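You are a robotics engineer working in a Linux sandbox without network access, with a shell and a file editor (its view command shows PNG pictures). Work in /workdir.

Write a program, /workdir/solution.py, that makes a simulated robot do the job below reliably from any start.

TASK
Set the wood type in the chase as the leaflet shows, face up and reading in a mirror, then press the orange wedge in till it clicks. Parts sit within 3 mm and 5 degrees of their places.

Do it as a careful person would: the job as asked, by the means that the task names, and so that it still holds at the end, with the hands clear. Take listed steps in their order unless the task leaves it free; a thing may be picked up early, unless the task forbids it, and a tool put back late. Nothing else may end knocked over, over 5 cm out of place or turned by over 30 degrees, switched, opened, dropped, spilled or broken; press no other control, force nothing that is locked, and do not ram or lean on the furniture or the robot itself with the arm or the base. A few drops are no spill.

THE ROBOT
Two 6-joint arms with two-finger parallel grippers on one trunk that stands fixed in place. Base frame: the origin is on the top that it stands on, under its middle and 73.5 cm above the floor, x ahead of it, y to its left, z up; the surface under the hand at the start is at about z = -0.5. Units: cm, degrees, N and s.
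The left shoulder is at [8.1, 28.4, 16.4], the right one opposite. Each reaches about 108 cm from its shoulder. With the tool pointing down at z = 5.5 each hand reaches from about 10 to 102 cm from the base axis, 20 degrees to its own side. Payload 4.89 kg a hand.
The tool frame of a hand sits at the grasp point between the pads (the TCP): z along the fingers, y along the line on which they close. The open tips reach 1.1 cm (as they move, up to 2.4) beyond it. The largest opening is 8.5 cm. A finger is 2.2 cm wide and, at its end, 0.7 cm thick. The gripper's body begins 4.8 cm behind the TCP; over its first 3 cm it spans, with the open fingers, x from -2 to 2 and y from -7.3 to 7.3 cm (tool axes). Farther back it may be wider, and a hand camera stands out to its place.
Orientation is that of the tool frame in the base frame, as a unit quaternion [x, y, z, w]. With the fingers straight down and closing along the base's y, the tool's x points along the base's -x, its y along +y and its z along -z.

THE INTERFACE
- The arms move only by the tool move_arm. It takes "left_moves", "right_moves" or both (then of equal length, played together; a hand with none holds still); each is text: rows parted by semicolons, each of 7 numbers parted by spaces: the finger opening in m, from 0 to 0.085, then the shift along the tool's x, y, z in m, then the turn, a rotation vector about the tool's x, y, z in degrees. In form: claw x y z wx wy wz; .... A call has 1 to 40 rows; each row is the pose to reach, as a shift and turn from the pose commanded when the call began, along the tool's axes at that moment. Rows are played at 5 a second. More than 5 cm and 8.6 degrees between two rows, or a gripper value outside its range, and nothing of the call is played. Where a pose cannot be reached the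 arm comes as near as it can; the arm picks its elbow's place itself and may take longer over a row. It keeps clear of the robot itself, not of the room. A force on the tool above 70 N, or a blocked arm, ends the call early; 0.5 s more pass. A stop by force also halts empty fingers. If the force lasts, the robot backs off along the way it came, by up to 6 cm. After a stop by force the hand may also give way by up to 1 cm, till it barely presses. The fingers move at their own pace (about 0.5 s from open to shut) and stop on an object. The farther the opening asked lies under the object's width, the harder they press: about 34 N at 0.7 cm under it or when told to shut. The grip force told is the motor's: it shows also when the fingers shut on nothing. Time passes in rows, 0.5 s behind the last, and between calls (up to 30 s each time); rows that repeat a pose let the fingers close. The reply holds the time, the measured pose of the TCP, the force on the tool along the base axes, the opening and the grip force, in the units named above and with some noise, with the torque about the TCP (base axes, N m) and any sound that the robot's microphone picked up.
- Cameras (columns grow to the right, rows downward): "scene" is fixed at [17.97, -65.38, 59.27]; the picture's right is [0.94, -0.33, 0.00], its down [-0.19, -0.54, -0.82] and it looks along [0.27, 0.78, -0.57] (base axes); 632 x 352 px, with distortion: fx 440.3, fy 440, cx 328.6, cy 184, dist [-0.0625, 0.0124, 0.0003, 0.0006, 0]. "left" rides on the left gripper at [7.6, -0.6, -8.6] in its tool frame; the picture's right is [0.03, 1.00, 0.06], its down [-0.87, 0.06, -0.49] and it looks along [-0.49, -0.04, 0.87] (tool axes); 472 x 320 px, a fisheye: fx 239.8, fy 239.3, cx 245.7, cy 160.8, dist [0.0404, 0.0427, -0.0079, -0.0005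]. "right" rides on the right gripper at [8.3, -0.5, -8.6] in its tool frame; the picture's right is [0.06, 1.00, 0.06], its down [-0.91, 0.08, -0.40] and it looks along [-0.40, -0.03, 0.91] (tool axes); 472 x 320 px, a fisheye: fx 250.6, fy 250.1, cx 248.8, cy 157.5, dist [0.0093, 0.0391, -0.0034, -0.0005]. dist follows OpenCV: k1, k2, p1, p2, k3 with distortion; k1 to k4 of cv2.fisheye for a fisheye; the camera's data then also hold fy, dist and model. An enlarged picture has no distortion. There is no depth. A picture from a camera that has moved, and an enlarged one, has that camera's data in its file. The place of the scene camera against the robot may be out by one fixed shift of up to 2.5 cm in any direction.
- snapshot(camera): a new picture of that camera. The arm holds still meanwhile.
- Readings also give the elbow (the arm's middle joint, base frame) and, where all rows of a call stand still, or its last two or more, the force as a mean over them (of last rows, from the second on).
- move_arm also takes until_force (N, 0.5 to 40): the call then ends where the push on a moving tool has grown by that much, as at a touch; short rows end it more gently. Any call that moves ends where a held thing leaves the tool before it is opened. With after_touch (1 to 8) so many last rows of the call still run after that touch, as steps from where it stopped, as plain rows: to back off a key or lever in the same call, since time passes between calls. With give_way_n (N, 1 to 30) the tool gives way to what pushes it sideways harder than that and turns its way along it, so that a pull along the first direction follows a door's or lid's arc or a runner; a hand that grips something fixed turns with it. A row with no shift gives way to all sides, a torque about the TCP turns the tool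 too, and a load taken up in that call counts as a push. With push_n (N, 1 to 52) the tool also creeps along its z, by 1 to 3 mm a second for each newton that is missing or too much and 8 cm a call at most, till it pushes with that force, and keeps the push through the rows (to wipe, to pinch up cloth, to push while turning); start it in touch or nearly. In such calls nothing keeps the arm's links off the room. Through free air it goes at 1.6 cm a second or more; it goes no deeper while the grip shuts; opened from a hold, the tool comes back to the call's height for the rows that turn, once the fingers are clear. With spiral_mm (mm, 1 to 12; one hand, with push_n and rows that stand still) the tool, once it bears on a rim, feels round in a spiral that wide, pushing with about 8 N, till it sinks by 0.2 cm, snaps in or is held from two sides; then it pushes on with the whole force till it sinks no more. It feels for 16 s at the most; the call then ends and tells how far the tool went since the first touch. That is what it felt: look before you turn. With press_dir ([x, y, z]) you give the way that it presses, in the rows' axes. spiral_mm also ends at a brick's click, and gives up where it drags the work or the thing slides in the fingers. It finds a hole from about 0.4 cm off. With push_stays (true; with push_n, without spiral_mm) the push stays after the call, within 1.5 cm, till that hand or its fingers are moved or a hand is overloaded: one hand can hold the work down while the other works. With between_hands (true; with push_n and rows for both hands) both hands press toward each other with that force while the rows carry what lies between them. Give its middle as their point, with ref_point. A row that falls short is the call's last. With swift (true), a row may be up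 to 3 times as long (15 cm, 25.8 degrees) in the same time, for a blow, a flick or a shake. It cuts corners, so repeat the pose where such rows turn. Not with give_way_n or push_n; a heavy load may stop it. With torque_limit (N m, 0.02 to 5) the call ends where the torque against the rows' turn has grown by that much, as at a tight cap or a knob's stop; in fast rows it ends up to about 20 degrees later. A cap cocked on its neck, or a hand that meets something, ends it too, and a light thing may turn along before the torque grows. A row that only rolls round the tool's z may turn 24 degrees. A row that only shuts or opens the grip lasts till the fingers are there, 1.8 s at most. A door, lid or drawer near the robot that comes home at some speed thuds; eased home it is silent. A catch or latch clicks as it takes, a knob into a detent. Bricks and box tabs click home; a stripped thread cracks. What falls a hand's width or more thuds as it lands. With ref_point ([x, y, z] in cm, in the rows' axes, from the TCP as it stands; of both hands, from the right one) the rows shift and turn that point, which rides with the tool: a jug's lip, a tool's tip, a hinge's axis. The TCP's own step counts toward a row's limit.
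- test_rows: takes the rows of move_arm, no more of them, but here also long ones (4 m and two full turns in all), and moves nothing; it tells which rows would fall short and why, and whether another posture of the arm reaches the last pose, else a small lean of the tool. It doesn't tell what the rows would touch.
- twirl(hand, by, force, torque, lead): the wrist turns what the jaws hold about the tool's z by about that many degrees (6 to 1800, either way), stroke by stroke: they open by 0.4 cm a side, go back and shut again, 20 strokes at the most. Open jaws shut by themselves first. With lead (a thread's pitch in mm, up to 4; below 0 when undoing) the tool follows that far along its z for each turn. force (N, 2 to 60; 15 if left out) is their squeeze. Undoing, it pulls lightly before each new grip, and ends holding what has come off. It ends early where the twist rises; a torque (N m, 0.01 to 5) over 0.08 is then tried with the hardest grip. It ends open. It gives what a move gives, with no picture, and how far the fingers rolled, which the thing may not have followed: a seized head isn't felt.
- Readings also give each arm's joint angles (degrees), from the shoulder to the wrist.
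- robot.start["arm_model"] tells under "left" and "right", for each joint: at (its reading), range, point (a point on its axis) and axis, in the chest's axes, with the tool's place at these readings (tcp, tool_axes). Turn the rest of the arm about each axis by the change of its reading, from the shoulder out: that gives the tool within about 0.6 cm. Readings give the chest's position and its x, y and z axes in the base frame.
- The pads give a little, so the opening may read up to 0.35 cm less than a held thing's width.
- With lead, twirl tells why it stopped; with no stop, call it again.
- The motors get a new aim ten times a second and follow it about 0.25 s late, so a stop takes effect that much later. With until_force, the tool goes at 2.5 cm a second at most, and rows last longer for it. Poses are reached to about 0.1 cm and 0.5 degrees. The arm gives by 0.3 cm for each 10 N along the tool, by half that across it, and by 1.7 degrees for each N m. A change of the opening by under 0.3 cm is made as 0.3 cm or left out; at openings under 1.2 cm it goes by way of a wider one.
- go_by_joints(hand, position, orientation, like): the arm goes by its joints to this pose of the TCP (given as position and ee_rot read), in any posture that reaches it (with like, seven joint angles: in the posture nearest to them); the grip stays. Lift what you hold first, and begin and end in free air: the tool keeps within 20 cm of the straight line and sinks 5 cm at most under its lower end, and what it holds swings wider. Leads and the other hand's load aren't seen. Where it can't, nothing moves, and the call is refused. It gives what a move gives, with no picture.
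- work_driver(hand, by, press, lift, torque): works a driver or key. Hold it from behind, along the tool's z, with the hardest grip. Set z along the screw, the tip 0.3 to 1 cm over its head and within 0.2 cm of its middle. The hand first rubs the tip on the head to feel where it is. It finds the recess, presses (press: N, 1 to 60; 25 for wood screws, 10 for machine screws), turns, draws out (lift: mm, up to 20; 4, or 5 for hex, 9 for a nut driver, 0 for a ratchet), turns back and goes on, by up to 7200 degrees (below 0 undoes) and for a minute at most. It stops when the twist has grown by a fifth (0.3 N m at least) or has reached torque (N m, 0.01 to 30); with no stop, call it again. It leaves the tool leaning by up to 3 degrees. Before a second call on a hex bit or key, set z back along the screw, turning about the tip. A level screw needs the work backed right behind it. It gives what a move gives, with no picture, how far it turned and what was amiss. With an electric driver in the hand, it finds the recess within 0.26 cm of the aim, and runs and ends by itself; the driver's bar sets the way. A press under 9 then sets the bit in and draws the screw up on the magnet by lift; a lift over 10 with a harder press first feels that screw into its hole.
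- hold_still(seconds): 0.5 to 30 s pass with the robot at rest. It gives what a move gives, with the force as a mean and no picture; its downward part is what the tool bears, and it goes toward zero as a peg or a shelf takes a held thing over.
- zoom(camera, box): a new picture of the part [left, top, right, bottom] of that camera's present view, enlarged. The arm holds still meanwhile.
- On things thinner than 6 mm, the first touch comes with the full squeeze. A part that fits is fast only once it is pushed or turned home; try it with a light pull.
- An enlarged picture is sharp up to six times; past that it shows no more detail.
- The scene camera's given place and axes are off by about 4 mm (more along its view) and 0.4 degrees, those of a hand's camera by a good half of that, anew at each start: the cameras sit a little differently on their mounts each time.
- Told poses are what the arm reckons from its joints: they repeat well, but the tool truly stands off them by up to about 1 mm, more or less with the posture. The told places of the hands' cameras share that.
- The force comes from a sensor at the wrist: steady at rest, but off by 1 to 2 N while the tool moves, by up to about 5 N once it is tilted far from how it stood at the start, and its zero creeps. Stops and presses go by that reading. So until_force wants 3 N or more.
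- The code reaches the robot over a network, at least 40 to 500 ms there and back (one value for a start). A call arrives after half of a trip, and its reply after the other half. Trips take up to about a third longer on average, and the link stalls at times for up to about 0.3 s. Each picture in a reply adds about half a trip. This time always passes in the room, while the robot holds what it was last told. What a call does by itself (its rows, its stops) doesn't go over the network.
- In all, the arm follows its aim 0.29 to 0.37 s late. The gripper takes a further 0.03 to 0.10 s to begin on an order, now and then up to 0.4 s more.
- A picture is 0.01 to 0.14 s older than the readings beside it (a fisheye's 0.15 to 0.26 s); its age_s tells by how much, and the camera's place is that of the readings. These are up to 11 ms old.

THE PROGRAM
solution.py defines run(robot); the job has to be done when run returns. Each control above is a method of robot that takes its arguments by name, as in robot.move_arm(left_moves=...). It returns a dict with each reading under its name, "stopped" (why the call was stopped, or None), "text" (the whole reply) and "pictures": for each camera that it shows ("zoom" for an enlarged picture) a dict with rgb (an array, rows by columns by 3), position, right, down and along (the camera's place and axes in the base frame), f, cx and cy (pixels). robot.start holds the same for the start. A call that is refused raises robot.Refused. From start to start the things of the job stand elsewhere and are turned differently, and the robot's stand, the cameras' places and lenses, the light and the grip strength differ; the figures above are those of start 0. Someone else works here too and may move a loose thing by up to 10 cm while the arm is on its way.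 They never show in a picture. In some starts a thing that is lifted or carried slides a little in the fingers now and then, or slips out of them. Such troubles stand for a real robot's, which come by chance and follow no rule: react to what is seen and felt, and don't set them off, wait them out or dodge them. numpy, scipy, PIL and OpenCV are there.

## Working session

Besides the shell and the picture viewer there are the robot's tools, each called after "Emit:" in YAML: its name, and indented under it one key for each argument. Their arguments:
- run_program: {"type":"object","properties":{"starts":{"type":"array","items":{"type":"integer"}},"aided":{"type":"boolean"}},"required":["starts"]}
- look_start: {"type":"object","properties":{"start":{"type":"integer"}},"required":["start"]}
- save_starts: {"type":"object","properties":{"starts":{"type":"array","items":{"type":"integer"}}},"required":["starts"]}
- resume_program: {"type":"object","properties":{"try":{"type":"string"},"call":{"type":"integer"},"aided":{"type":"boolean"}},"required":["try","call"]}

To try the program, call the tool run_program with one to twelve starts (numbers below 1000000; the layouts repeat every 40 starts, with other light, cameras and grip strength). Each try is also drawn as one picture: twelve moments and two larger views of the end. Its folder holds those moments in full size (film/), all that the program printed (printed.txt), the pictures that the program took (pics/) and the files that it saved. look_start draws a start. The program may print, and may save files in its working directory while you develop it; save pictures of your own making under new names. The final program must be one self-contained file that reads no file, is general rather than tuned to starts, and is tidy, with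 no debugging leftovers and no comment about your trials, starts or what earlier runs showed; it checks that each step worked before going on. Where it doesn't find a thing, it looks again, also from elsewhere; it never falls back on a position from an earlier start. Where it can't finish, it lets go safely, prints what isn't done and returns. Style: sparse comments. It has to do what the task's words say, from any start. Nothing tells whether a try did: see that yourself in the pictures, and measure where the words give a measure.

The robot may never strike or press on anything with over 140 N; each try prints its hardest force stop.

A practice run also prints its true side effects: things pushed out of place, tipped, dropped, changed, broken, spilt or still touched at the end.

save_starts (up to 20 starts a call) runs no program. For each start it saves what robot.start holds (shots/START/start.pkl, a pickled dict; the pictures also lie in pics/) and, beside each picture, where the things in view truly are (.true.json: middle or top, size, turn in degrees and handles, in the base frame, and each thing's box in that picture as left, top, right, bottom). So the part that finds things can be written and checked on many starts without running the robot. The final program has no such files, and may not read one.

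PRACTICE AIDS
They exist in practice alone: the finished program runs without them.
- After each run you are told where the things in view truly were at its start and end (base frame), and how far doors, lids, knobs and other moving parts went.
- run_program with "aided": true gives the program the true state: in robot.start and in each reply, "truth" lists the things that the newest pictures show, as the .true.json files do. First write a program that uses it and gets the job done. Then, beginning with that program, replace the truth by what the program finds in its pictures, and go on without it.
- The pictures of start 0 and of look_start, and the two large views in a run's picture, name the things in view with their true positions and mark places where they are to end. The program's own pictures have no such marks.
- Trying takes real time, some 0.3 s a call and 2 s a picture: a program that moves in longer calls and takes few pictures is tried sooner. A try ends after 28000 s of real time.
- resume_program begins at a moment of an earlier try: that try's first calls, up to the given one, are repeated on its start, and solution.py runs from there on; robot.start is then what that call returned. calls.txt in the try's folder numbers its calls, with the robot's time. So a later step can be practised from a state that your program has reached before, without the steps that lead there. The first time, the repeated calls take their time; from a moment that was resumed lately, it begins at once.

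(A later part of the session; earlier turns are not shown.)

```bash
cd /workdir && cat src/d_room.py src/e_arm.py src/f_plan.py
```

```text
# ---------------------------------------------------------------- the room

def shows_table(view, points):
    """Where a wide picture shows the green top; the grey fingers serve as a white balance."""
    logs = view.logs()
    brightest = view.rgb.max(-1)
    fingers = (brightest > 15) & (brightest < 70) & (np.arange(len(logs))[:, None] >= 0.75 * len(logs))
    tone = sample(logs, view.project(points)) - (np.median(logs[fingers], 0) if fingers.sum() > 200 else 0.0)
    green = (tone @ [-0.75, 1.0, -0.25] > 0.085) & (tone @ [0.0, 1.0, -1.0] > -0.1)
    return green & view.shows(points) & (unit(view.eye - points)[..., 2] > 0.4)


class Room:
    """Walls and things on the table, taken to stand wherever no picture shows the bare top."""
    CORNER = np.array([-30.0, -100.0])

    def __init__(self, views, chase, known_boxes, bases):
        self.table = chase.table
        self.cells = lattice(self.CORNER[0] + np.arange(130), self.CORNER[1] + np.arange(220), [self.table])[:, :, 0]
        x = self.cells[..., 0]
        bare = np.any([shows_table(view, self.cells) for view in views], axis=0)
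        labels, _ = ndimage.label(ndimage.binary_opening(bare, disc(1.5)))
        bare &= ndimage.binary_dilation(labels == np.argmax(np.bincount(labels[labels > 0])), disc(2))
        self.walls = [self.wall(self.cells[bare & (x > 15)], facing) for facing in (0, 90)]
        for pose, half in chase.boxes() + known_boxes:
            bare |= box_distance(self.cells, pose, half) < 1.8
        self.open_top = ndimage.distance_transform_edt(bare & (x > 12))
        for base in bases:
            bare |= np.abs(self.cells - base)[..., :2].max(-1) < 11
        blocked = ~bare & (x > 8)
        tall = ndimage.binary_dilation(ndimage.binary_opening(blocked & (x > 30), disc(6)), disc(3)) & blocked
        depth = np.cumsum(blocked, 0) - np.maximum.accumulate(np.cumsum(blocked, 0) * ~blocked, 0)
        labels, _ = ndimage.label(ndimage.binary_closing(blocked, disc(2)) | blocked)
        low = np.where(np.bincount(labels.ravel())[labels] > 30, 7.5, 3.0) * (labels > 0)
        self.heights = np.where(tall, np.minimum(1.5 + 1.9 * depth, 29), np.where(x > 17, low, np.minimum(low, 3.0)))
        self.field = ndimage.distance_transform_edt(np.arange(1, 46) > self.heights[..., None])

    @staticmethod
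    def wall(top, facing):
        """The side of the top's hull that faces this way, as a normal and a distance."""
        normals = turn('z', facing + around(24, 1))[:, :3, 0]
        limits = (top @ normals.T).max(0)
        best = np.argmin(limits - normals @ [38.0, 20.0, 0.0])
        return normals[best], limits[best] + 0.5

    def distance(self, points):
        """To the walls and to what stands on the table, but for the chase and the parts."""
        index = np.moveaxis(points - [*self.CORNER, self.table + 1], -1, 0)
        result = ndimage.map_coordinates(self.field, index, order=1, mode='nearest') - 0.3
        for normal, limit in self.walls:
            result = np.minimum(result, limit - points @ normal)
        return result


# ---------------------------------------------------------------- the arms

def tip_depth(opening):
    """How far the fingertips reach beyond the tool's origin."""
    return np.sqrt(5.72 ** 2 - (opening / 2 - 0.57) ** 2) - 3.3


def hand_balls(opening):
    """The hand as balls (x, y, z, radius) in the tool frame."""
    inner, tip = opening / 2, tip_depth(opening)
    side = [(x, inner + 0.35, tip - back, 0.38) for x in (-0.8, 0.0, 0.8) for back in (0.33, 1.1)]
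    side += [(0, inner + 0.8, tip - 2.4, 1.1), (0, inner + 1.2, tip - 4.4, 1.4), (0, 3.9 + 0.18 * opening, -6.0, 1.8)]
    body = [(0, 0, -8.2, 3.8), (0, 0, -12.5, 3.9), (0, 0, -17.0, 4.1), (8.1, 0, -10.2, 2.6), (4.8, 0, -11.0, 2.0),
            (-4.0, 0, -10.5, 2.3)]
    return np.array(side + [(x, -y, z, r) for x, y, z, r in side] + body)


def gaps(balls, others):
    """The least gap between two sets of balls, for each pose."""
    apart = norm(balls[..., :, None, :3] - others[..., None, :, :3])
    return (apart - balls[..., :, None, 3] - others[..., None, :, 3]).min((-1, -2))


def in_rows(start, goal, stride, spin=7.5):
    """Even steps along the straight line from one pose to another."""
    step = step_of(inv(start) @ goal)
    count = int(max(norm(step[:3]) / stride, norm(step[3:]) / spin)) + 1
    return start @ nudge(np.arange(1, count + 1)[:, None] * step / count)


class Arm:
    UPPER, FOREARM, WRIST, HAND, OFFSET = 42.5, 39.2, 10.0, 24.2, 13.4

    def __init__(self, robot, side):
        self.robot, self.side = robot, side
        self.base = np.array(robot.start['arm_model'][side]['point'][0]) + robot.start['chest position']
        self.inward = -np.sign(self.base[1])
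        self.opening = min(8.5, robot.start[side + '_width'])
        self.note(robot.start)
        self.aim = self.pose
        self.lens = View(robot.start['pictures'][side], side)
        self.bracket = inv(self.pose) @ self.lens.told
        self.correction = np.eye(4)

    def mount(self, correction):
        self.correction = correction

    def note(self, reply):
        self.reply = reply
        self.pose = frame(self.reading('position'), Rotation.from_quat(self.reading('ee_rot')).as_matrix())

    def reading(self, name):
        return np.array(self.reply[f'{self.side}_{name}'], float)

    def heading(self, wrist):
        return bearing(wrist) - self.inward * np.degrees(np.arcsin(np.minimum(1, self.OFFSET / norm(wrist[..., :2]))))

    def posture(self, poses):
        """The wrist's place from the shoulder (3 numbers) and the hand's pitch, lean and roll against the arm."""
        wrist = origin(poses) - self.HAND * poses[..., :3, 2] - self.base
        relative = (turn('z', -self.heading(wrist)) @ poses @ DOWN)[..., :3, :3]
        return np.concatenate([wrist, Rotation.from_matrix(relative).as_euler('YXZ', degrees=True)], -1)

    def poses(self, postures):
        wrist = postures[..., :3]
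        relative = frame(rotation=Rotation.from_euler('YXZ', postures[..., 3:], degrees=True).as_matrix())
        return frame(wrist + self.base) @ turn('z', self.heading(wrist)) @ relative @ DOWN @ shift(z=self.HAND)

    def links(self, poses):
        """Balls for shoulder and upper arm, for the forearm and for the wrist, and which poses are in reach."""
        posture = self.posture(poses)
        swing = turn('z', self.heading(posture[:, :3]))
        ahead, inward, tool = swing[:, :3, 0], self.inward * swing[:, :3, 1], poses[:, :3, 2]
        link = unit(np.cross(tool, swing[:, :3, 1]))
        end = posture[:, :3] - self.WRIST * link - self.OFFSET * inward
        reach = norm(end)
        bend = np.arccos(np.clip((self.UPPER ** 2 + reach ** 2 - self.FOREARM ** 2) / (2 * self.UPPER * reach), -1, 1))
        rise = np.arctan2(end[:, 2], np.sum(end * ahead, -1)) + bend
        elbow = self.UPPER * (np.cos(rise)[:, None] * ahead + np.sin(rise)[:, None] * UP)
        groups = (
            [(0 * elbow - 11 * UP, 7.3), (0 * elbow - 5 * UP, 6.0), (0 * elbow, 6.0), (7 * inward, 6.0), (15 * inward, 6.0)]
            + [(k * elbow + 13.8 * inward, 5.3) for k in np.linspace(0.14, 1, 7)] + [(elbow + 7 * inward, 5.8)],
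            [(elbow + inward, 5.8)] + [(elbow + k * (end - elbow) + 0.7 * inward, 4.1) for k in np.linspace(0.14, 1, 7)],
            [(end + k * inward, 4.2) for k in (-1.5, 6.5, 13.4)] + [(posture[:, :3] - 5 * link, 4.1)]
            + [(posture[:, :3] + k * tool, 4.2) for k in (-2.0, 3.0)])
        balls = [np.stack([np.c_[centre + self.base, np.full(len(poses), radius)] for centre, radius in group], 1)
                 for group in groups]
        feasible = ((reach > 14) & (reach < self.UPPER + self.FOREARM - 1.5) & (norm(posture[:, :2]) > 19)
                    & (np.abs(posture[:, 5]) < 170) & (np.abs(posture[:, 4]) < 68))
        return balls, feasible

    def hand(self, poses, opening):
        balls = hand_balls(opening)
        return np.concatenate([carry(poses, balls[:, :3]), np.broadcast_to(balls[:, 3:], (len(poses), len(balls), 1))], -1)

    def body(self, poses):
        return np.concatenate([*self.links(poses)[0], self.hand(poses, 8.5)], 1)

    def sweep(self, start, goal, bulge):
        """Rows from one pose to another: straight, or with a bulge, round the shoulder."""
        first, last = self.posture(start), self.posture(goal)
        share = np.linspace(0, 1, 200)[:, None]
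        postures = first + share * (last - first)
        if bulge is not None:
            angle = np.radians(bearing(first) + share * (bearing(last) - bearing(first)))
            radius = norm(first[:2]) + share * (norm(last[:2]) - norm(first[:2])) + bulge * np.sin(np.pi * share)
            postures[:, :2] = radius * np.c_[np.cos(angle), np.sin(angle)]
        postures[:, 2] += np.linspace(start[2, 3], goal[2, 3], 200) - self.poses(postures)[:, 2, 3]
        poses = self.poses(postures)
        steps = step_of(inv(poses[:-1]) @ poses[1:])
        effort = np.r_[0, np.cumsum(np.maximum(norm(steps[:, :3]) / 4.0, norm(steps[:, 3:]) / 7.5) + 1e-9)]
        marks = np.linspace(0, effort[-1], int(effort[-1]) + 2)[1:]
        return self.poses(np.transpose([np.interp(marks, effort, column) for column in postures.T]))

    def play(self, poses, opening=None, rest=2, **options):
        """Moves through the poses, rests at the last for some rows and returns why it stopped early, if it did."""
        self.opening = self.opening if opening is None else opening
        poses = np.reshape(poses, (-1, 4, 4))
        poses = np.concatenate([poses] + [poses[-1:]] * rest)
        for chunk in np.array_split(poses, len(poses) // 22 + 1):
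            steps = step_of(inv(self.aim) @ chunk) / [100, 100, 100, 1, 1, 1]
            rows = ';'.join(' '.join(f'{value:.5f}' for value in (self.opening / 100, *step)) for step in steps)
            self.note(self.robot.move_arm(**{self.side + '_moves': rows}, **options))
            self.aim = chunk[-1]
            if self.reply.get('sound') or self.reply.get('sounds') or (self.reply['stopped'] and 'until_force' not in options): print('  !', self.reply['stopped'], {k: v for k, v in self.reply.items() if not k.startswith(('left', 'right', 'chest', 'text', 'pict', 'stop'))})  #DEV
            if self.reply['stopped']:
                self.aim = self.pose
                break
        return self.reply['stopped']

    def line(self, goal, stride=3.0, **options):
        return self.play(in_rows(self.aim, goal, stride), **options)

    def grip(self, opening):
        self.play(self.aim, opening, rest=3)

    def snapshot(self):
        return View(self.robot.snapshot(camera=self.side)['pictures'][self.side], self.side).mount(self.correction)

    def zoom(self, box):
        reply = self.robot.zoom(camera=self.side, box=[int(value) for value in box])
        self.aim = self.pose
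        return View(reply['pictures']['zoom'], self.side, self.fingers()).mount(self.correction)

    def zoom_at(self, point, radius):
        self.lens.told = self.pose @ self.bracket
        half = np.clip(radius * self.lens.mount(self.correction).resolution(point), 40, min(self.lens.size) / 2 - 1)
        middle = np.clip(self.lens.project(point), half, self.lens.size - half)
        return self.zoom([*(middle - half), *(middle + half)])

    def fingers(self):
        """Boxes round the two fingers."""
        width = float(self.reading('width'))
        return [(self.pose @ shift(0, side * (width / 2 + 1.0), tip_depth(width) - 3.5), np.array([1.2, 1.04, 3.6]))
                for side in (1, -1)]

    def park(self, heading):
        """A pose high over the table; a positive heading points away from the other arm."""
        wrist = carry(turn('z', -self.inward * heading), [41.0, self.inward * self.OFFSET, 62.0])
        return self.poses(np.r_[wrist, 0.0, 0.0, 0.0])


# ---------------------------------------------------------------- planning

POLE = np.array([[0.0, 0.0, z, 4.0] for z in range(0, 100, 5)])
PARKS = (5, 35, 65, -30, -60)
APPROACH, LIFT, PLAY = 5.5, 4.6, 1.3


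class Grip:
    """A hold on a part: the tool's pose in the part's frame and the width between the fingers."""

    def __init__(self, tool, width):
        self.tool, self.width = tool, width
        self.open = width + PLAY


def setting_grips(part):
    """From straight above and across the length, with the fingers behind the side that meets the line."""
    width = 2 * part.half[1]
    behind = min(0.0, part.half[0] - 1.1 - 0.3)
    tool = shift(behind, 0, SLOT_DEPTH * part.scale + 0.2 - part.half[2] + tip_depth(width))
    return [Grip(tool @ turn('z', spin) @ DOWN, width) for spin in (0, 180)]


def moving_grips(part, attitude, turning):
    """Tilted grips across a level axis of a resting part, each with the attitude in which it is set down again.

    Turning ones bring the part a quarter turn nearer to upright. The last ones take it by its top only.
    """
    up, top = np.round(attitude[2, :3]), part.half_height(attitude)
    tilts = (45, -45, 38, -38, 52, -52) if turning else (0, 15, -15, 28, -28, 40, -40, 50, -50)
    holds = [(tilt, max(0.0, 0.3 + 1.1 * np.sin(np.radians(abs(tilt))) - top)) for tilt in tilts]
    holds += [] if turning else [(tilt, top - depth) for depth in (0.55, 0.25) for tilt in tilts[:7]]
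    for (tilt, rise), axis, sign in itertools.product(holds, np.flatnonzero(up == 0), (1, -1)):
        across, width = sign * np.eye(3)[axis], 2 * part.half[axis]
        after = attitude @ nudge([0, 0, 0, *(-90 * turning * np.sign(tilt) * across)])
        if not turning or after[2, 2] > attitude[2, 2] + 0.5:
            relief = RELIEF * part.scale * (axis == 2 and part.name in GLYPHS)
            tip = frame(rise * up + relief / 2 * UP, np.transpose([np.cross(across, -up), across, -up]))
            yield Grip(tip @ turn('y', tilt) @ shift(z=-tip_depth(width) - 0.15), width + relief), after


class Planner:
    """Knows where everything is and finds clear poses and ways for the arms."""

    def __init__(self, robot):
        self.arms = [Arm(robot, 'left'), Arm(robot, 'right')]
        self.room = self.chase = self.setter = None
        self.parts = {}
        self.daring, self.failed = 0.0, []

    def other(self, arm):
        return self.arms[arm is self.arms[0]]

    def obstacles(self, skip):
        return self.chase.boxes() + [part.box() for part in self.parts.values() if part is not skip]

    def clearance(self, arm, poses, opening, other_pose, part=None, grip=None):
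        """The slack of each pose: below zero it is out of reach or too near to something.

        The part is left out of the obstacles; with a grip it rides in the hand.
        """
        (upper, forearm, wrist), feasible = arm.links(poses)
        hand = arm.hand(poses, opening)
        moving = np.concatenate([upper[:, 3:], forearm, wrist, hand], 1)
        slack = [gaps(wrist, upper) - 4.6, gaps(hand, upper) - 3.8, gaps(hand, forearm) - 3.0, gaps(moving, POLE) - 1.0,
                 gaps(moving, self.other(arm).body(other_pose[None])) - 3.6]
        slack = [np.where(feasible, 9.0, -9.0)] + [gap + self.daring for gap in slack]
        if self.room is not None:
            slack.append((self.room.distance(moving[..., :3]) - moving[..., 3]).min(1) - 0.3)
            slack.append(3 * ((hand[..., 2] - hand[..., 3]).min(1) - self.room.table))
            if grip is not None:
                corners = carry(poses @ inv(grip.tool), CUBE * part.half)
                hand = np.concatenate([hand, np.pad(corners, [(0, 0), (0, 0), (0, 1)], constant_values=0.3)], 1)
                slack += [self.room.distance(corners).min(1), corners[..., 2].min(1) - self.room.table - 1.0]
            slack += [2 * (box_distance(hand[..., :3], *box) - hand[..., 3]).min(1) for box in self.obstacles(part)]
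        self.why = np.array(slack)  #DEV
        return np.min(slack, axis=0)

    def access(self, arm, poses, opening, other_pose, part):
        """The slack for coming down to each of these poses and for rising from it."""
        stages = (poses, poses @ shift(z=-APPROACH / 2), poses @ shift(z=-APPROACH), shift(z=LIFT) @ poses)
        return np.min([self.clearance(arm, stage, opening, other_pose, part) for stage in stages], axis=0)

    def route(self, arm, goal, opening, other_pose, part=None, grip=None, floor=-np.inf):
        """The lowest clear way to a pose (up, across and down), or None."""
        ends = self.clearance(arm, np.array([arm.aim, goal]), opening, other_pose, part, grip).min()
        lowest = max(floor, min(arm.aim[2, 3], goal[2, 3]))
        best, fallback = min(0.0, ends - 0.3), None
        for rise, bulge in itertools.product((0, 3, 8, 15, 24, 34, 46), (None, 0.0, 8.0, -8.0, 18.0)):
            start, end = (shift(z=max(0.0, lowest + rise - pose[2, 3])) @ pose for pose in (arm.aim, goal))
            rows = np.concatenate([in_rows(arm.aim, start, 4.0), start[None], arm.sweep(start, end, bulge),
                                   end[None], in_rows(end, goal, 3.0)])
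            slack = self.clearance(arm, rows, opening, other_pose, part, grip).min()
            if slack >= min(1.0, ends - 0.2):
                return rows
            if slack > best:
                best, fallback = slack + 0.2, rows
        return fallback

    def resting_poses(self, part, attitude):
        """Ways to set a part down on bare table where the setting hand can take it on, the handiest first."""
        room, seat = self.room, origin(self.chase.seat(part))
        park = self.other(self.setter).park(PARKS[0])
        spots = room.cells[::3, ::3][room.open_top[::3, ::3] > 4.5]
        spots = spots[np.min([box_distance(spots, *box) for box in self.obstacles(part)], axis=0) > 4.0]
        spots = spots[np.argsort(norm(spots - seat) + 0.6 * norm(spots - origin(part.pose)))][:150]
        grip = max(setting_grips(part), key=lambda grip: self.seat_access(self.setter, part, grip, park))
        above = frame(spots + 8 * UP) @ DOWN
        spots = spots[self.clearance(self.setter, above, grip.open, park, part) > 2.0 + self.daring][:40]
        places = frame(spots + UP * part.half_height(attitude))
        places = (places[:, None] @ turn('z', np.arange(0, 360, 30)) @ attitude).reshape(-1, 4, 4)
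        grips = [grip] if attitude[2, 2] > 0.9 else [grip for grip, _ in moving_grips(part, attitude, True)][:2]
        if len(places):
            slack = [self.access(self.setter, places @ grip.tool, grip.open, park, part) for grip in grips]
            places = places[np.max(slack, axis=0) > 0.6]
        return places

    def takes(self, arm, pose, grip, other_pose, part):
        """The slack for taking a part at this pose; none where the same has failed before."""
        tool = pose @ grip.tool
        if any(side == arm.side and alike(tool, old, 1.0, 5.0) for side, old in self.failed):
            return -1.0
        return self.access(arm, tool[None], grip.open, other_pose, part)[0]

    def seat_access(self, arm, part, grip, other_pose):
        seat = shift(z=2.5) @ self.chase.seat(part) @ grip.tool
        return min(self.clearance(arm, np.array([seat, shift(z=4.0) @ seat]), grip.open, other_pose, part))

    def direct_plan(self, arm, part, other_pose):
        """A grip that takes the part from where it stands to its seat; a reversible part may be turned about."""
        if part.pose[2, 2] < 0.9:
            return None
        options = []
        for spin in (0, 180)[:1 + (part.name in REVERSIBLE)]:
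            pose = part.pose @ turn('z', spin)
            for penalty, grip in zip((0.0, 0.5), setting_grips(part)):
                slack = min(self.takes(arm, pose, grip, other_pose, part), self.seat_access(arm, part, grip, other_pose))
                if slack > 0:
                    options.append((min(slack, 1.5) - penalty, pose, grip))
        return max(options, key=lambda option: option[0])[1:] if options else None

    def relay_plan(self, arm, part, other_pose, turning, known):
        """A grip and a place to which it can move the part, or turn it a quarter toward upright."""
        options = []
        for grip, attitude in moving_grips(part, levelled(frame(rotation=part.pose[:3, :3])), turning):
            slack = self.takes(arm, part.pose, grip, other_pose, part)
            if slack > 0:
                options.append((min(slack, 0.6 + self.daring) - 0.01 * len(options), grip, attitude))
        for _, grip, attitude in sorted(options, key=lambda option: -option[0]):
            key = tuple(np.round(attitude[2, :3]))
            places = known[key] = known[key] if key in known else self.resting_poses(part, attitude)
            if len(places):
                places = places[self.access(arm, places @ grip.tool, grip.open, other_pose, part) > 0.3]
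            if len(places):
                swing = np.abs(arm.posture(places @ grip.tool) - arm.posture(part.pose @ grip.tool))[:, 3:].sum(1)
                return grip, places[np.argmin(swing + 0.5 * np.arange(len(places)))]
        return None

    def parks(self, arm):
        """The arm's parks that are clear of the room."""
        poses = np.array([arm.park(heading) for heading in PARKS])
        return poses[self.clearance(arm, poses, 8.5, self.other(arm).park(PARKS[1])) > 0]

    def plan(self, part):
        """(arm, park of the other arm, grip, place on the table or None for the seat) for the part's next move."""
        known = {}
        for self.daring in (0.0, 2.8):
            for park in self.parks(self.other(self.setter)):
                direct = self.direct_plan(self.setter, part, park)
                if direct:
                    part.pose, grip = direct
                    return self.setter, park, grip, None
            for turning, arm in itertools.product((True, False), (self.setter, self.other(self.setter))):
                for park in self.parks(self.other(arm)) if levelled(part.pose)[2, 2] < 0.5 or not turning else []:
                    relay = self.relay_plan(arm, part, park, turning, known)
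                    if relay:
                        return arm, park, *relay
        raise Trouble(f'no hand can reach the {part.name} block')

    def choose_setter(self):
        """The arm that reaches both ends of the slot and can take the most blocks straight there."""
        def merit(arm):
            park = self.other(arm).park(PARKS[0])
            parts = [self.parts[name] for name in LINE if name in self.parts]
            seats = min(max(self.seat_access(arm, part, grip, park) for grip in setting_grips(part))
                        for part in (Part(name, self.chase.scale) for name in LINE + ['wedge']))
            return min(seats, 1.0), sum(self.direct_plan(arm, part, park) is not None for part in parts)

        self.setter = max(self.arms, key=merit)
```

```bash
cd /workdir && cat src/g_job.py
```

```text
# ---------------------------------------------------------------- the job

STATIONS = ((0, 38, 30, 0), (0, 38, 30, 25), (1, 36, -20, 0), (1, 38, -2, 25))
SURVEY_HEIGHT = 37.0
IN_SLOT = [0.15, 0.08, 0.05, 0.5, 0.5, 1.5]


def log(*items):  #DEV
    print(*[np.round(i, 2).tolist() if isinstance(i, (np.ndarray, float, np.floating)) else 'F' + i.split()[3] if isinstance(i, str) and 'as much as was asked' in i else i for i in items])  #DEV


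def dump(job, tag, views=(), **more):  #DEV
    import pickle  #DEV
    job.dumps = getattr(job, 'dumps', 0) + 1  #DEV
    pack = lambda v: {**v.__dict__, 'rgb': cv2.imencode('.png', np.round(v.rgb).astype(np.uint8))[1]}  #DEV
    state = dict(more, views=[pack(v) for v in views], chase=job.chase and job.chase.__dict__, daring=job.daring, setter=job.setter and job.setter.side, parts={n: p.__dict__ for n, p in job.parts.items()},  #DEV
                 room=job.room and {k: v for k, v in job.room.__dict__.items() if k not in ('field', 'cells')}, arms=[{**{k: v for k, v in a.__dict__.items() if k not in ('robot', 'reply')}, 'lens': pack(a.lens)} for a in job.arms])  #DEV
    pickle.dump(state, open(f'{job.dumps:02d}_{tag}.pkl', 'wb'))  #DEV


class Job(Planner):
    def __init__(self, robot):
        super().__init__(robot)
        self.reader = None
        self.wide_views, self.tiles, self.cleared = [], [], []

    # ------------------------------------------------------------ moving

    def travel(self, arm, goal, opening, park=None, part=None, grip=None, floor=-np.inf):
        """Brings a hand to a pose, after sending the other arm to the given park."""
        other = self.other(arm)
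        if park is not None and norm(origin(other.aim) - origin(park)) > 1.0:
            if self.route(other, park, other.opening, arm.aim) is None:
                self.travel(arm, arm.park(PARKS[0]), opening, None, part, grip)
            self.travel(other, park, other.opening)
        rows = self.route(arm, goal, opening, other.aim, part, grip, floor)
        if rows is None:
            dump(self, 'route', side=arm.side, goal=goal, opening=opening, part=part and part.name, grip=grip and grip.__dict__, floor=floor); log('NOROUTE', arm.side, origin(arm.aim), origin(goal))  #DEV
            raise Trouble(f'no clear way for the {arm.side} arm')
        stopped = arm.play(rows, opening)
        if stopped or norm(origin(arm.pose) - origin(goal)) > 0.7:
            log('SHORT', arm.side, stopped, origin(arm.pose), origin(goal), arm.reply['text'][-300:])  #DEV
            arm.aim = arm.pose
            raise Trouble(f'the {arm.side} arm did not get through')

    def park_for(self, arm, poses):
        """The other arm's first park that leaves room for the most of these poses, and which those are."""
        options = [(park, self.clearance(arm, poses, 8.5, park) > 0.5) for park in self.parks(self.other(arm))]
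        return max(options, key=lambda option: option[1].sum())

    # ------------------------------------------------------------ finding things

    def find_chase(self, arm, wide):
        score, guess = spot_chase(wide)
        if score > 0.45:
            view = arm.zoom_at(origin(guess.pose), 14.5)
            if view.shows(carry(guess.pose, guess.outline()[0])).all():
                chase, support = fit_chase(guess, [view], (0.8, 0.5, 0.3, 0.15), [1, 0.5, 0.15, 3, 0.05])
                log('chase', arm.side, score, support, origin(chase.pose), chase.scale)  #DEV
                if support > 0.85 and 0.8 < chase.scale < 1.2:
                    self.adopt_chase(chase, [view])

    def adopt_chase(self, chase, views):
        """Takes over a fitted chase, turned so that its line starts at the arrow."""
        evidence = sum(arrow_evidence(chase, view) for view in views) + 10 * chase.pose[0, 1]
        self.chase = Chase(chase.pose @ turn('z', 180 * (evidence < 0)), chase.scale)
        self.reader = Reader(self.chase)
        log('arrow', evidence)  #DEV

    def read(self, view):
        """Notes the loose parts in a picture and returns them."""
        seen = {}
        for part in sorted(self.reader.letters(view), key=lambda part: -part.score):
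            near = [other for other in self.parts.values() if norm(origin(other.pose) - origin(part.pose)) < 1.8]
            in_chase = box_distance(origin(part.pose), *self.chase.boxes()[0]) < 0.5
            if in_chase or part.name in seen or any(o.name != part.name and o.rank() > part.rank() for o in near):
                continue
            seen[part.name] = part
            old = self.parts.get(part.name)
            if old is None or (not old.seated and part.score > (old.score if old in near else min(old.score, 0.8))):
                self.parts = {name: other for name, other in self.parts.items() if other not in near}
                self.parts[part.name] = part
                self.cleared.append(part.box())
        return seen

    def map_room(self):
        self.room = Room(self.wide_views, self.chase, self.cleared, [arm.base for arm in self.arms])

    def survey(self):
        """Looks over the table from high up, above everything that stands on it."""
        for arm in self.arms:
            arm.line(shift(z=max(0.0, SURVEY_HEIGHT - arm.aim[2, 3])) @ arm.aim, opening=8.5)
        for index, x, y, tilt in STATIONS:
            arm = self.arms[index]
            goal = shift(x, y, SURVEY_HEIGHT) @ turn('y', tilt) @ DOWN
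            self.travel(arm, goal, 8.5, self.other(arm).park(PARKS[1 - index]), floor=SURVEY_HEIGHT)
            wide = arm.snapshot()
            self.wide_views.append(wide)
            side = 0.62 * wide.size[1]
            self.tiles += [arm.zoom([left, 0, left + side, side]) for left in np.linspace(0, wide.size[0] - side, 3)]
            if self.chase is None:
                self.find_chase(arm, wide)
        if self.chase is None:
            raise Trouble('the chase was not found')
        self.take_stock()

    def take_stock(self):
        self.parts, self.cleared = {}, []
        for view in self.tiles:
            self.read(view)
        self.map_room()
        log('seen', {n: (round(p.score, 2), *np.round(p.pose[:2, 3], 1).tolist()) for n, p in self.parts.items()})  #DEV

    def viewpoints(self, arm, point, distance, radius, count):
        """A park for the other arm, and clear poses from which the camera sees a point slantwise from all round."""
        lean, toward, spin = lattice([0, 22, 44], np.arange(0, 360, 45), np.arange(0, 360, 30)).reshape(-1, 3)[84:].T
        sight = turn('y', np.degrees(np.arctan(radius / distance)) - 51)[:3, 2]
        poses = (frame(point) @ turn('z', toward) @ turn('y', lean) @ turn('z', spin - toward) @ DOWN
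                 @ frame(-origin(arm.bracket) - distance * sight))
        park, clear = self.park_for(arm, poses)
        rays = origin(poses @ arm.bracket) - point
        balls = np.pad(point + np.linspace(0.1, 1, 12)[:, None] * rays[:, None], [(0, 0), (0, 0), (0, 1)], constant_values=1.5)
        for others in (*arm.links(poses)[0][:2], self.other(arm).body(park[None]), POLE):
            clear &= gaps(balls, others) > 0
        clear &= self.room.distance(balls[:, 3:, :3]).min(1) > 0
        cost = 0.5 * lean + np.abs(np.degrees(np.arccos(unit(rays)[:, 2])) - 36)
        apart, chosen = np.where(clear, 330.0 / count, 0.0), []
        while len(chosen) < count and apart.max() > 35:
            chosen.append(np.argmax(np.where(apart > 35, apart - cost, -np.inf)))
            apart = np.minimum(apart, np.abs(wrap(bearing(rays) - bearing(rays[chosen[-1]]))))
        return arm, park, sorted(poses[chosen], key=lambda pose: arm.posture(pose)[5])

    def circle(self, point, distance, radius, count):
        """Pictures of a place from several sides, taken by the setting hand unless the other does better."""
        self.daring = 0.0
        arm, park, poses = max((self.viewpoints(arm, point, distance, radius, count)
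                                for arm in (self.setter, self.other(self.setter))), key=lambda plan: min(3, len(plan[2])))
        views = []
        for pose in poses:
            with contextlib.suppress(Trouble):
                self.travel(arm, pose, 8.5, park)
                views.append(arm.zoom_at(point, radius))
        log(' circle', arm.side, point, distance, len(poses), len(views))  #DEV
        return views

    def hull(self, name, views, point, reach, cell, height=6.0):
        def is_free(points):
            free = np.min([box_distance(points, *box) for box in self.obstacles(None)], axis=0) > 0.1
            return free & (self.room.distance(points + (3.5 * UP if name == 'wedge' else 0.0)) > 0.0)

        low = np.array([point[0] - reach, point[1] - reach, self.chase.table + cell / 2])
        return Hull(views, name, self.chase, low, low + [2 * reach, 2 * reach, height], cell, is_free)

    def examine(self, name, spot):
        """Looks closely at a lump from all sides and notes the part if that is what it is."""
        views = self.circle(spot, 21.0, 5.0, 4)
        part = Part(name, self.chase.scale)
        if len(views) > 1:
            part.pose, part.score = find_pose(views, part, self.hull(name, views, spot, 4.0, 0.2), self.reader,
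                                              self.obstacles(None))
        dump(self, 'examine', views, name=name, spot=spot, pose=part.pose)  #DEV
        log(' examine', name, spot, part.score, *([origin(part.pose), 'up', part.pose[2, :3]] if part.score else []))  #DEV
        if part.score > 0.55:
            self.parts[name] = part
            self.cleared.append(part.box())
            self.map_room()
        return name in self.parts

    def search(self, name, last_place=None):
        """Looks for a part where it was last seen, then all round the chase."""
        log('search', name, last_place)  #DEV
        places = [carry(self.chase.pose, [x, y, 0.0]) for y in (-14, 14) for x in (-28, 28, -10, 10)]
        places += [carry(self.chase.pose, [x, y, 0.0]) for x, y in ((38, 0), (-38, 0), (0, 0), (15, -28), (-15, -28))]
        if last_place is not None:
            last_place = np.array([*last_place[:2], self.chase.table + 1.0])
            places = [last_place] + sorted(places, key=lambda place: norm(place - last_place))
        for place in places:
            views = self.circle(place, 32.0, 13.0, 3)
            dump(self, 'search', views, name=name, spot=place)  #DEV
            for view in views:
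                self.read(view)
            if name in self.parts and self.parts[name].score > 0.78:
                return
            self.parts.pop(name, None)
            if any(self.examine(name, spot) for spot in self.hull(name, views, place, 13.0, 0.4).lumps()[:2]):
                return
        raise Trouble(f'the {name} block was not found')

    def find_wedge(self):
        lumps = self.hull('wedge', self.tiles, origin(self.chase.pose), 48.0, 0.5, 2.0).lumps()
        log('wedge lumps', lumps)  #DEV
        if not any(self.examine('wedge', spot) for spot in lumps[:3]):
            self.search('wedge')

    def chase_views(self, arm, spots):
        """Close pictures of the chase from those of the spots (along it, hand's turn, height) that are in reach."""
        poses = np.array([self.chase.pose @ shift(x, 0, z) @ turn('z', spin) @ DOWN for x, spin, z in spots])
        park, clear = self.park_for(arm, poses)
        views = []
        for k in sorted(np.flatnonzero(clear), key=lambda k: arm.posture(poses[k])[5]):
            with contextlib.suppress(Trouble):
                self.travel(arm, poses[k], 8.5, park)
                views.append(arm.zoom_at(carry(self.chase.pose, [spots[k][0], 0, 0]), 5.0 if spots[k][0] else 13.0))
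        return views

    def feel_floor(self, arm, chase):
        """The height of the slot's floor, by a light touch of the shut fingers."""
        pokes = chase.pose @ turn('z', np.array([0, 180])) @ shift(z=tip_depth(0)) @ DOWN
        park, clear = self.park_for(arm, shift(z=3.0) @ pokes)
        poke = pokes[np.argmin(np.abs(arm.posture(pokes)[:, 5]) + 360 * ~clear)]
        self.travel(arm, shift(z=3.0) @ poke, 0.0, park)
        arm.line(shift(z=0.3) @ poke)
        touched = arm.line(shift(z=-2.2) @ poke, 0.15, until_force=3.0)
        floor = arm.pose[2, 3] - tip_depth(0)
        log('touch', floor, arm.reading('ft_force'), 'vision', chase.pose[2, 3] - SLOT_DEPTH * chase.scale)  #DEV
        arm.line(shift(z=5.0) @ poke, rest=0)
        if not touched:
            raise Trouble('the floor of the chase was not felt')
        return floor

    def calibrate(self):
        """Measures the chase from several sides and by touch, and along with it how the cameras sit."""
        arm, mounts = self.setter, {}
        spots = [(0, 90, 17), (0, -90, 17), (9, 180, 7), (9, 0, 7), (-9, 180, 7), (-9, 0, 7)]
        others = self.chase_views(self.other(arm), spots[2:])
        views = self.chase_views(arm, spots)
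        if len(views) < 2:
            raise Trouble('the chase is out of reach')
        chase, _ = fit_chase(self.chase, views, (0.8, 0.5, 0.3), [0.5, 0.5, 0.15, 1, 0.03], mounts)
        chase.pose[2, 3] = self.feel_floor(arm, chase) + SLOT_DEPTH * chase.scale
        chase, support = fit_chase(chase, views + others, (0.6, 0.3, 0.15, 0.1), [0.3, 0.3, 0.003, 1, 0.02], mounts)
        if support < 0.7:
            raise Trouble('the chase could not be measured')
        chase, _ = fit_chase(chase, views, (0.6, 0.3, 0.15, 0.1), [0.3, 0.3, 0.003, 1, 0.02], mounts)
        for holder in self.arms + self.tiles + self.wide_views:
            holder.mount(mounts.get(holder.side, np.eye(4)))
        self.adopt_chase(chase, views)
        log('calibrated', arm.side, len(views), support, origin(chase.pose), bearing(chase.pose[:3, 0]), '%.4f' % chase.scale, 'table', chase.table, step_of(arm.correction), len(others), step_of(self.other(arm).correction))  #DEV
        self.take_stock()

    def confirm(self, view, part, guesses, priors):
        """Fits a part anew in a close picture, and tells whether that shows it there beyond doubt."""
        pose, support = fit_part([view], part, guesses, priors, self.obstacles(part)[3:], 3)
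        colour = sample(likeness(view, part.name, self.chase, origin(pose)), view.project(carry(pose, CUBE * part.half / 2)))
        letter = self.reader.match(view, part, pose) if part.name in GLYPHS and pose[2, 2] > 0.9 else None
        log(' confirm', support, letter, colour.mean(), step_of(inv(guesses[len(guesses) // 2]) @ pose))  #DEV
        part.pose = pose
        return colour.mean() > 0.2 and (support > 0.7 if letter is None else letter > 0.6 and support > 0.55)

    def inspect(self, arm, part):
        """Measures a part from just above it, and tells whether it lies about as was thought."""
        expected = part.pose
        view = arm.zoom_at(origin(expected), 5.0)
        x, y, spin = lattice(around(0.9, 0.1), around(0.9, 0.1), around(6, 3)).reshape(-1, 3).T
        upright = np.abs(expected[2, :3])
        guesses = frame(origin(expected)) @ shift(x, y) @ turn('z', spin) @ frame(rotation=expected[:3, :3])
        there = self.confirm(view, part, guesses, [*(0.2 - 0.17 * upright), *(0.3 + 4 * upright)])
        del self.parts[part.name]
        self.read(view)
        if there:
            self.parts[part.name] = part
        elif part.name not in self.parts or alike(expected, self.parts[part.name].pose, 0.5, 6):
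            raise Lost(origin(expected))
        return there

    # ------------------------------------------------------------ handling

    def holds(self, arm, grip):
        return -0.5 < arm.reading('width') - grip.width < 0.25

    def pick(self, arm, part, grip):
        tool = part.pose @ grip.tool
        arm.line(tool @ shift(z=-2.6), until_force=8.0, rest=0)
        stopped = arm.line(tool, 0.5, until_force=6.0, rest=1)
        arrived = (inv(tool) @ arm.pose)[2, 3] > -0.5
        if arrived:
            arm.grip(grip.width - 1.0)
        log(' pick', stopped, step_of(inv(tool) @ arm.pose)[:3], 'w', arm.reading('width'), grip.width, arm.reading('gripper_force'), arm.reading('ft_force'))  #DEV
        if not (arrived and self.holds(arm, grip)):
            self.failed.append((arm.side, tool))
            arm.grip(max(grip.open, float(arm.reading('width')) + 0.6))
            arm.line(tool @ shift(z=-APPROACH))
            raise Trouble(f'the {part.name} block was not gripped')
        grip.tool = inv(part.pose) @ arm.pose
        arm.line(shift(z=LIFT) @ arm.aim, 1.2, rest=0)

    def measure_hold(self, arm, part, grip):
        """Finds in a picture how the part sits in the fingers now, and tells whether that was plain to see."""
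        if not self.holds(arm, grip):
            raise Trouble(f'the {part.name} block left the fingers')
        pose = arm.pose @ inv(grip.tool)
        view = arm.zoom_at(origin(pose), 3.8)
        across = np.abs(np.round(grip.tool[:3, 1]))
        sideways = unit(np.cross(arm.pose[:3, 1], origin(pose) - view.eye))
        slips = lattice(around(1.2, 0.08), around(30, 3)).reshape(-1, 2)
        guesses = frame(slips[:, :1] * sideways) @ pose @ nudge(slips[:, 1:] * np.r_[0, 0, 0, across])
        seen, support = fit_part([view], part, guesses, [*(0.3 - 0.24 * across), *(0.5 + 2.5 * across)], tries=6)
        log(' hold', support, step_of(inv(pose) @ seen), 'w', arm.reading('width'))  #DEV
        if support > 0.6:
            grip.tool = inv(seen) @ arm.pose
        return support > 0.6

    def let_go(self, arm, grip):
        arm.grip(grip.width + 0.9)
        arm.line(shift(z=LIFT + 1.0) @ arm.aim, 1.5)

    def put_down(self, arm, part, grip, place):
        self.travel(arm, shift(z=LIFT) @ place @ grip.tool, arm.opening, None, part, grip)
        self.measure_hold(arm, part, grip)
        arm.line(shift(z=1.0) @ place @ grip.tool, 0.5, until_force=4.0, rest=0)
        stopped = arm.line(shift(z=-0.6) @ place @ grip.tool, 0.2, until_force=3.0)
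        log(' put', stopped, step_of(inv(place) @ arm.pose @ inv(grip.tool)), arm.reading('ft_force'))  #DEV
        part.pose = place
        self.cleared.append(part.box())
        self.let_go(arm, grip)

    def insert(self, arm, part, grip):
        """Lowers the held part into the slot, a little short of the line, and slides it up to the line."""
        depth, seat = SLOT_DEPTH * part.scale, self.chase.seat(part)
        gap = 0.0 if part.name == 'wedge' else 0.7

        def tool_at(height):
            return seat @ shift(-gap, 0, height) @ grip.tool

        def offset():
            return origin(inv(seat) @ arm.pose @ inv(grip.tool))

        self.travel(arm, tool_at(LIFT - 0.8), arm.opening, None, part, grip)
        arm.line(tool_at(depth + 1.4), 0.5, until_force=4.0)
        self.measure_hold(arm, part, grip)
        arm.line(tool_at(depth + 0.3), 0.5, until_force=4.0)
        log(' hover', offset())  #DEV
        stopped = arm.line(tool_at(0.15), 0.15, until_force=4.0)
        log(' down', stopped, offset(), arm.reading('ft_force'), arm.reading('torque'))  #DEV
        if not self.holds(arm, grip):
            raise Trouble(f'the {part.name} block left the fingers')
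        if offset()[2] > depth - 0.3 and gap:
            arm.play(arm.aim, push_n=6.0, spiral_mm=3.0)
            log(' spiral', offset(), arm.reading('ft_force'), arm.reply['text'][-250:].replace('\n', '|'))  #DEV
            arm.aim = arm.pose
            arm.line(shift(z=0.15 - offset()[2]) @ arm.aim, 0.15, until_force=4.0)
        if gap:
            stopped = arm.line(frame(seat[:3, 0] * (0.6 - offset()[0])) @ arm.aim, 0.12, until_force=4.0)
            log(' slide', stopped, offset(), arm.reading('ft_force'))  #DEV
        stopped = arm.line(shift(z=-0.7) @ arm.aim, 0.1, until_force=3.0)
        log(' floor', stopped, offset(), arm.reading('ft_force'))  #DEV
        self.let_go(arm, grip)
        if not self.confirm(arm.zoom_at(origin(seat), 4.6), part, seat @ shift(around(0.8, 0.05)), IN_SLOT) and gap:
            raise Lost(origin(seat))
        part.seated = alike(seat, part.pose, 0.35, 4.0) or not gap

    def advance(self, part):
        """One move of a part on its way to its seat."""
        arm, park, grip, place = self.plan(part)
        log(part.name, arm.side, 'seat' if place is None else origin(place), 'at', origin(part.pose), 'tilt', np.degrees(np.arccos(min(1, -(part.pose @ grip.tool)[2, 2]))), 'dare', self.daring, 't', arm.reply['time_s'])  #DEV
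        self.travel(arm, part.pose @ grip.tool @ shift(z=-APPROACH), grip.open, park)
        if not self.inspect(arm, part):
            return
        self.pick(arm, part, grip)
        try:
            if place is None:
                self.insert(arm, part, grip)
            else:
                self.put_down(arm, part, grip, place)
        except Trouble as trouble:
            log('CARRY', trouble)  #DEV
            arm.grip(arm.opening)
            if not self.holds(arm, grip):
                raise Lost(origin(arm.pose)) from trouble
            self.put_down(arm, part, grip, part.pose)
            raise

    def set_part(self, name):
        last_place, reason = None, 'it was lost again and again'
        for _ in range(12):
            if name not in self.parts:
                self.search(name, last_place)
            try:
                self.advance(self.parts[name])
                if self.parts[name].seated:
                    return
            except Lost as lost:
                log('LOST', name, lost.place)  #DEV
                self.parts.pop(name, None)
                last_place = lost.place
            except Trouble as trouble:
                log('TROUBLE', trouble)  #DEV
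                reason = trouble
        raise Trouble(f'the {name} block could not be set: {reason}')

    def press_wedge(self):
        arm, wedge = self.setter, self.parts['wedge']
        spin = 0 if arm.aim[:3, 0] @ wedge.pose[:3, 0] < 0 else 180
        seat = self.chase.seat(wedge)
        home = seat @ shift(wedge.half[0] - 1.35, 0, wedge.half[2] + tip_depth(0)) @ turn('z', spin) @ DOWN
        arm.line(shift(z=3.0) @ home, opening=0.0, rest=3)
        stopped = arm.line(shift(z=-0.3) @ home, 0.3, until_force=3.0)
        log('press touch', stopped, origin(inv(home) @ arm.pose), arm.reading('ft_force'))  #DEV
        for k in range(12):
            arm.line(shift(z=-0.17) @ arm.aim)
            log('press', origin(inv(home) @ arm.pose), arm.reading('ft_force'), {k: v for k, v in arm.reply.items() if not k.startswith(('left', 'right', 'chest', 'text', 'pict'))})  #DEV
            if arm.reading('ft_force')[2] > 52:
                break
        arm.line(shift(z=7.0) @ home, opening=0.0)
        arm.grip(8.5)
        arm.zoom_at(origin(seat), 4.6)

    def work(self):
        self.survey()
        self.choose_setter()
        self.calibrate()
        for name in LINE:
            if name not in self.parts:
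                self.search(name)
        self.find_wedge()
        for name in LINE + ['wedge']:
            self.set_part(name)
        self.press_wedge()


class Lost(Exception):
    """A part is not where it was thought to be."""

    def __init__(self, place):
        self.place = place


def run(robot):
    job = Job(robot)
    try:
        job.work()
    except Trouble as trouble:
        print('Not done:', trouble)
```

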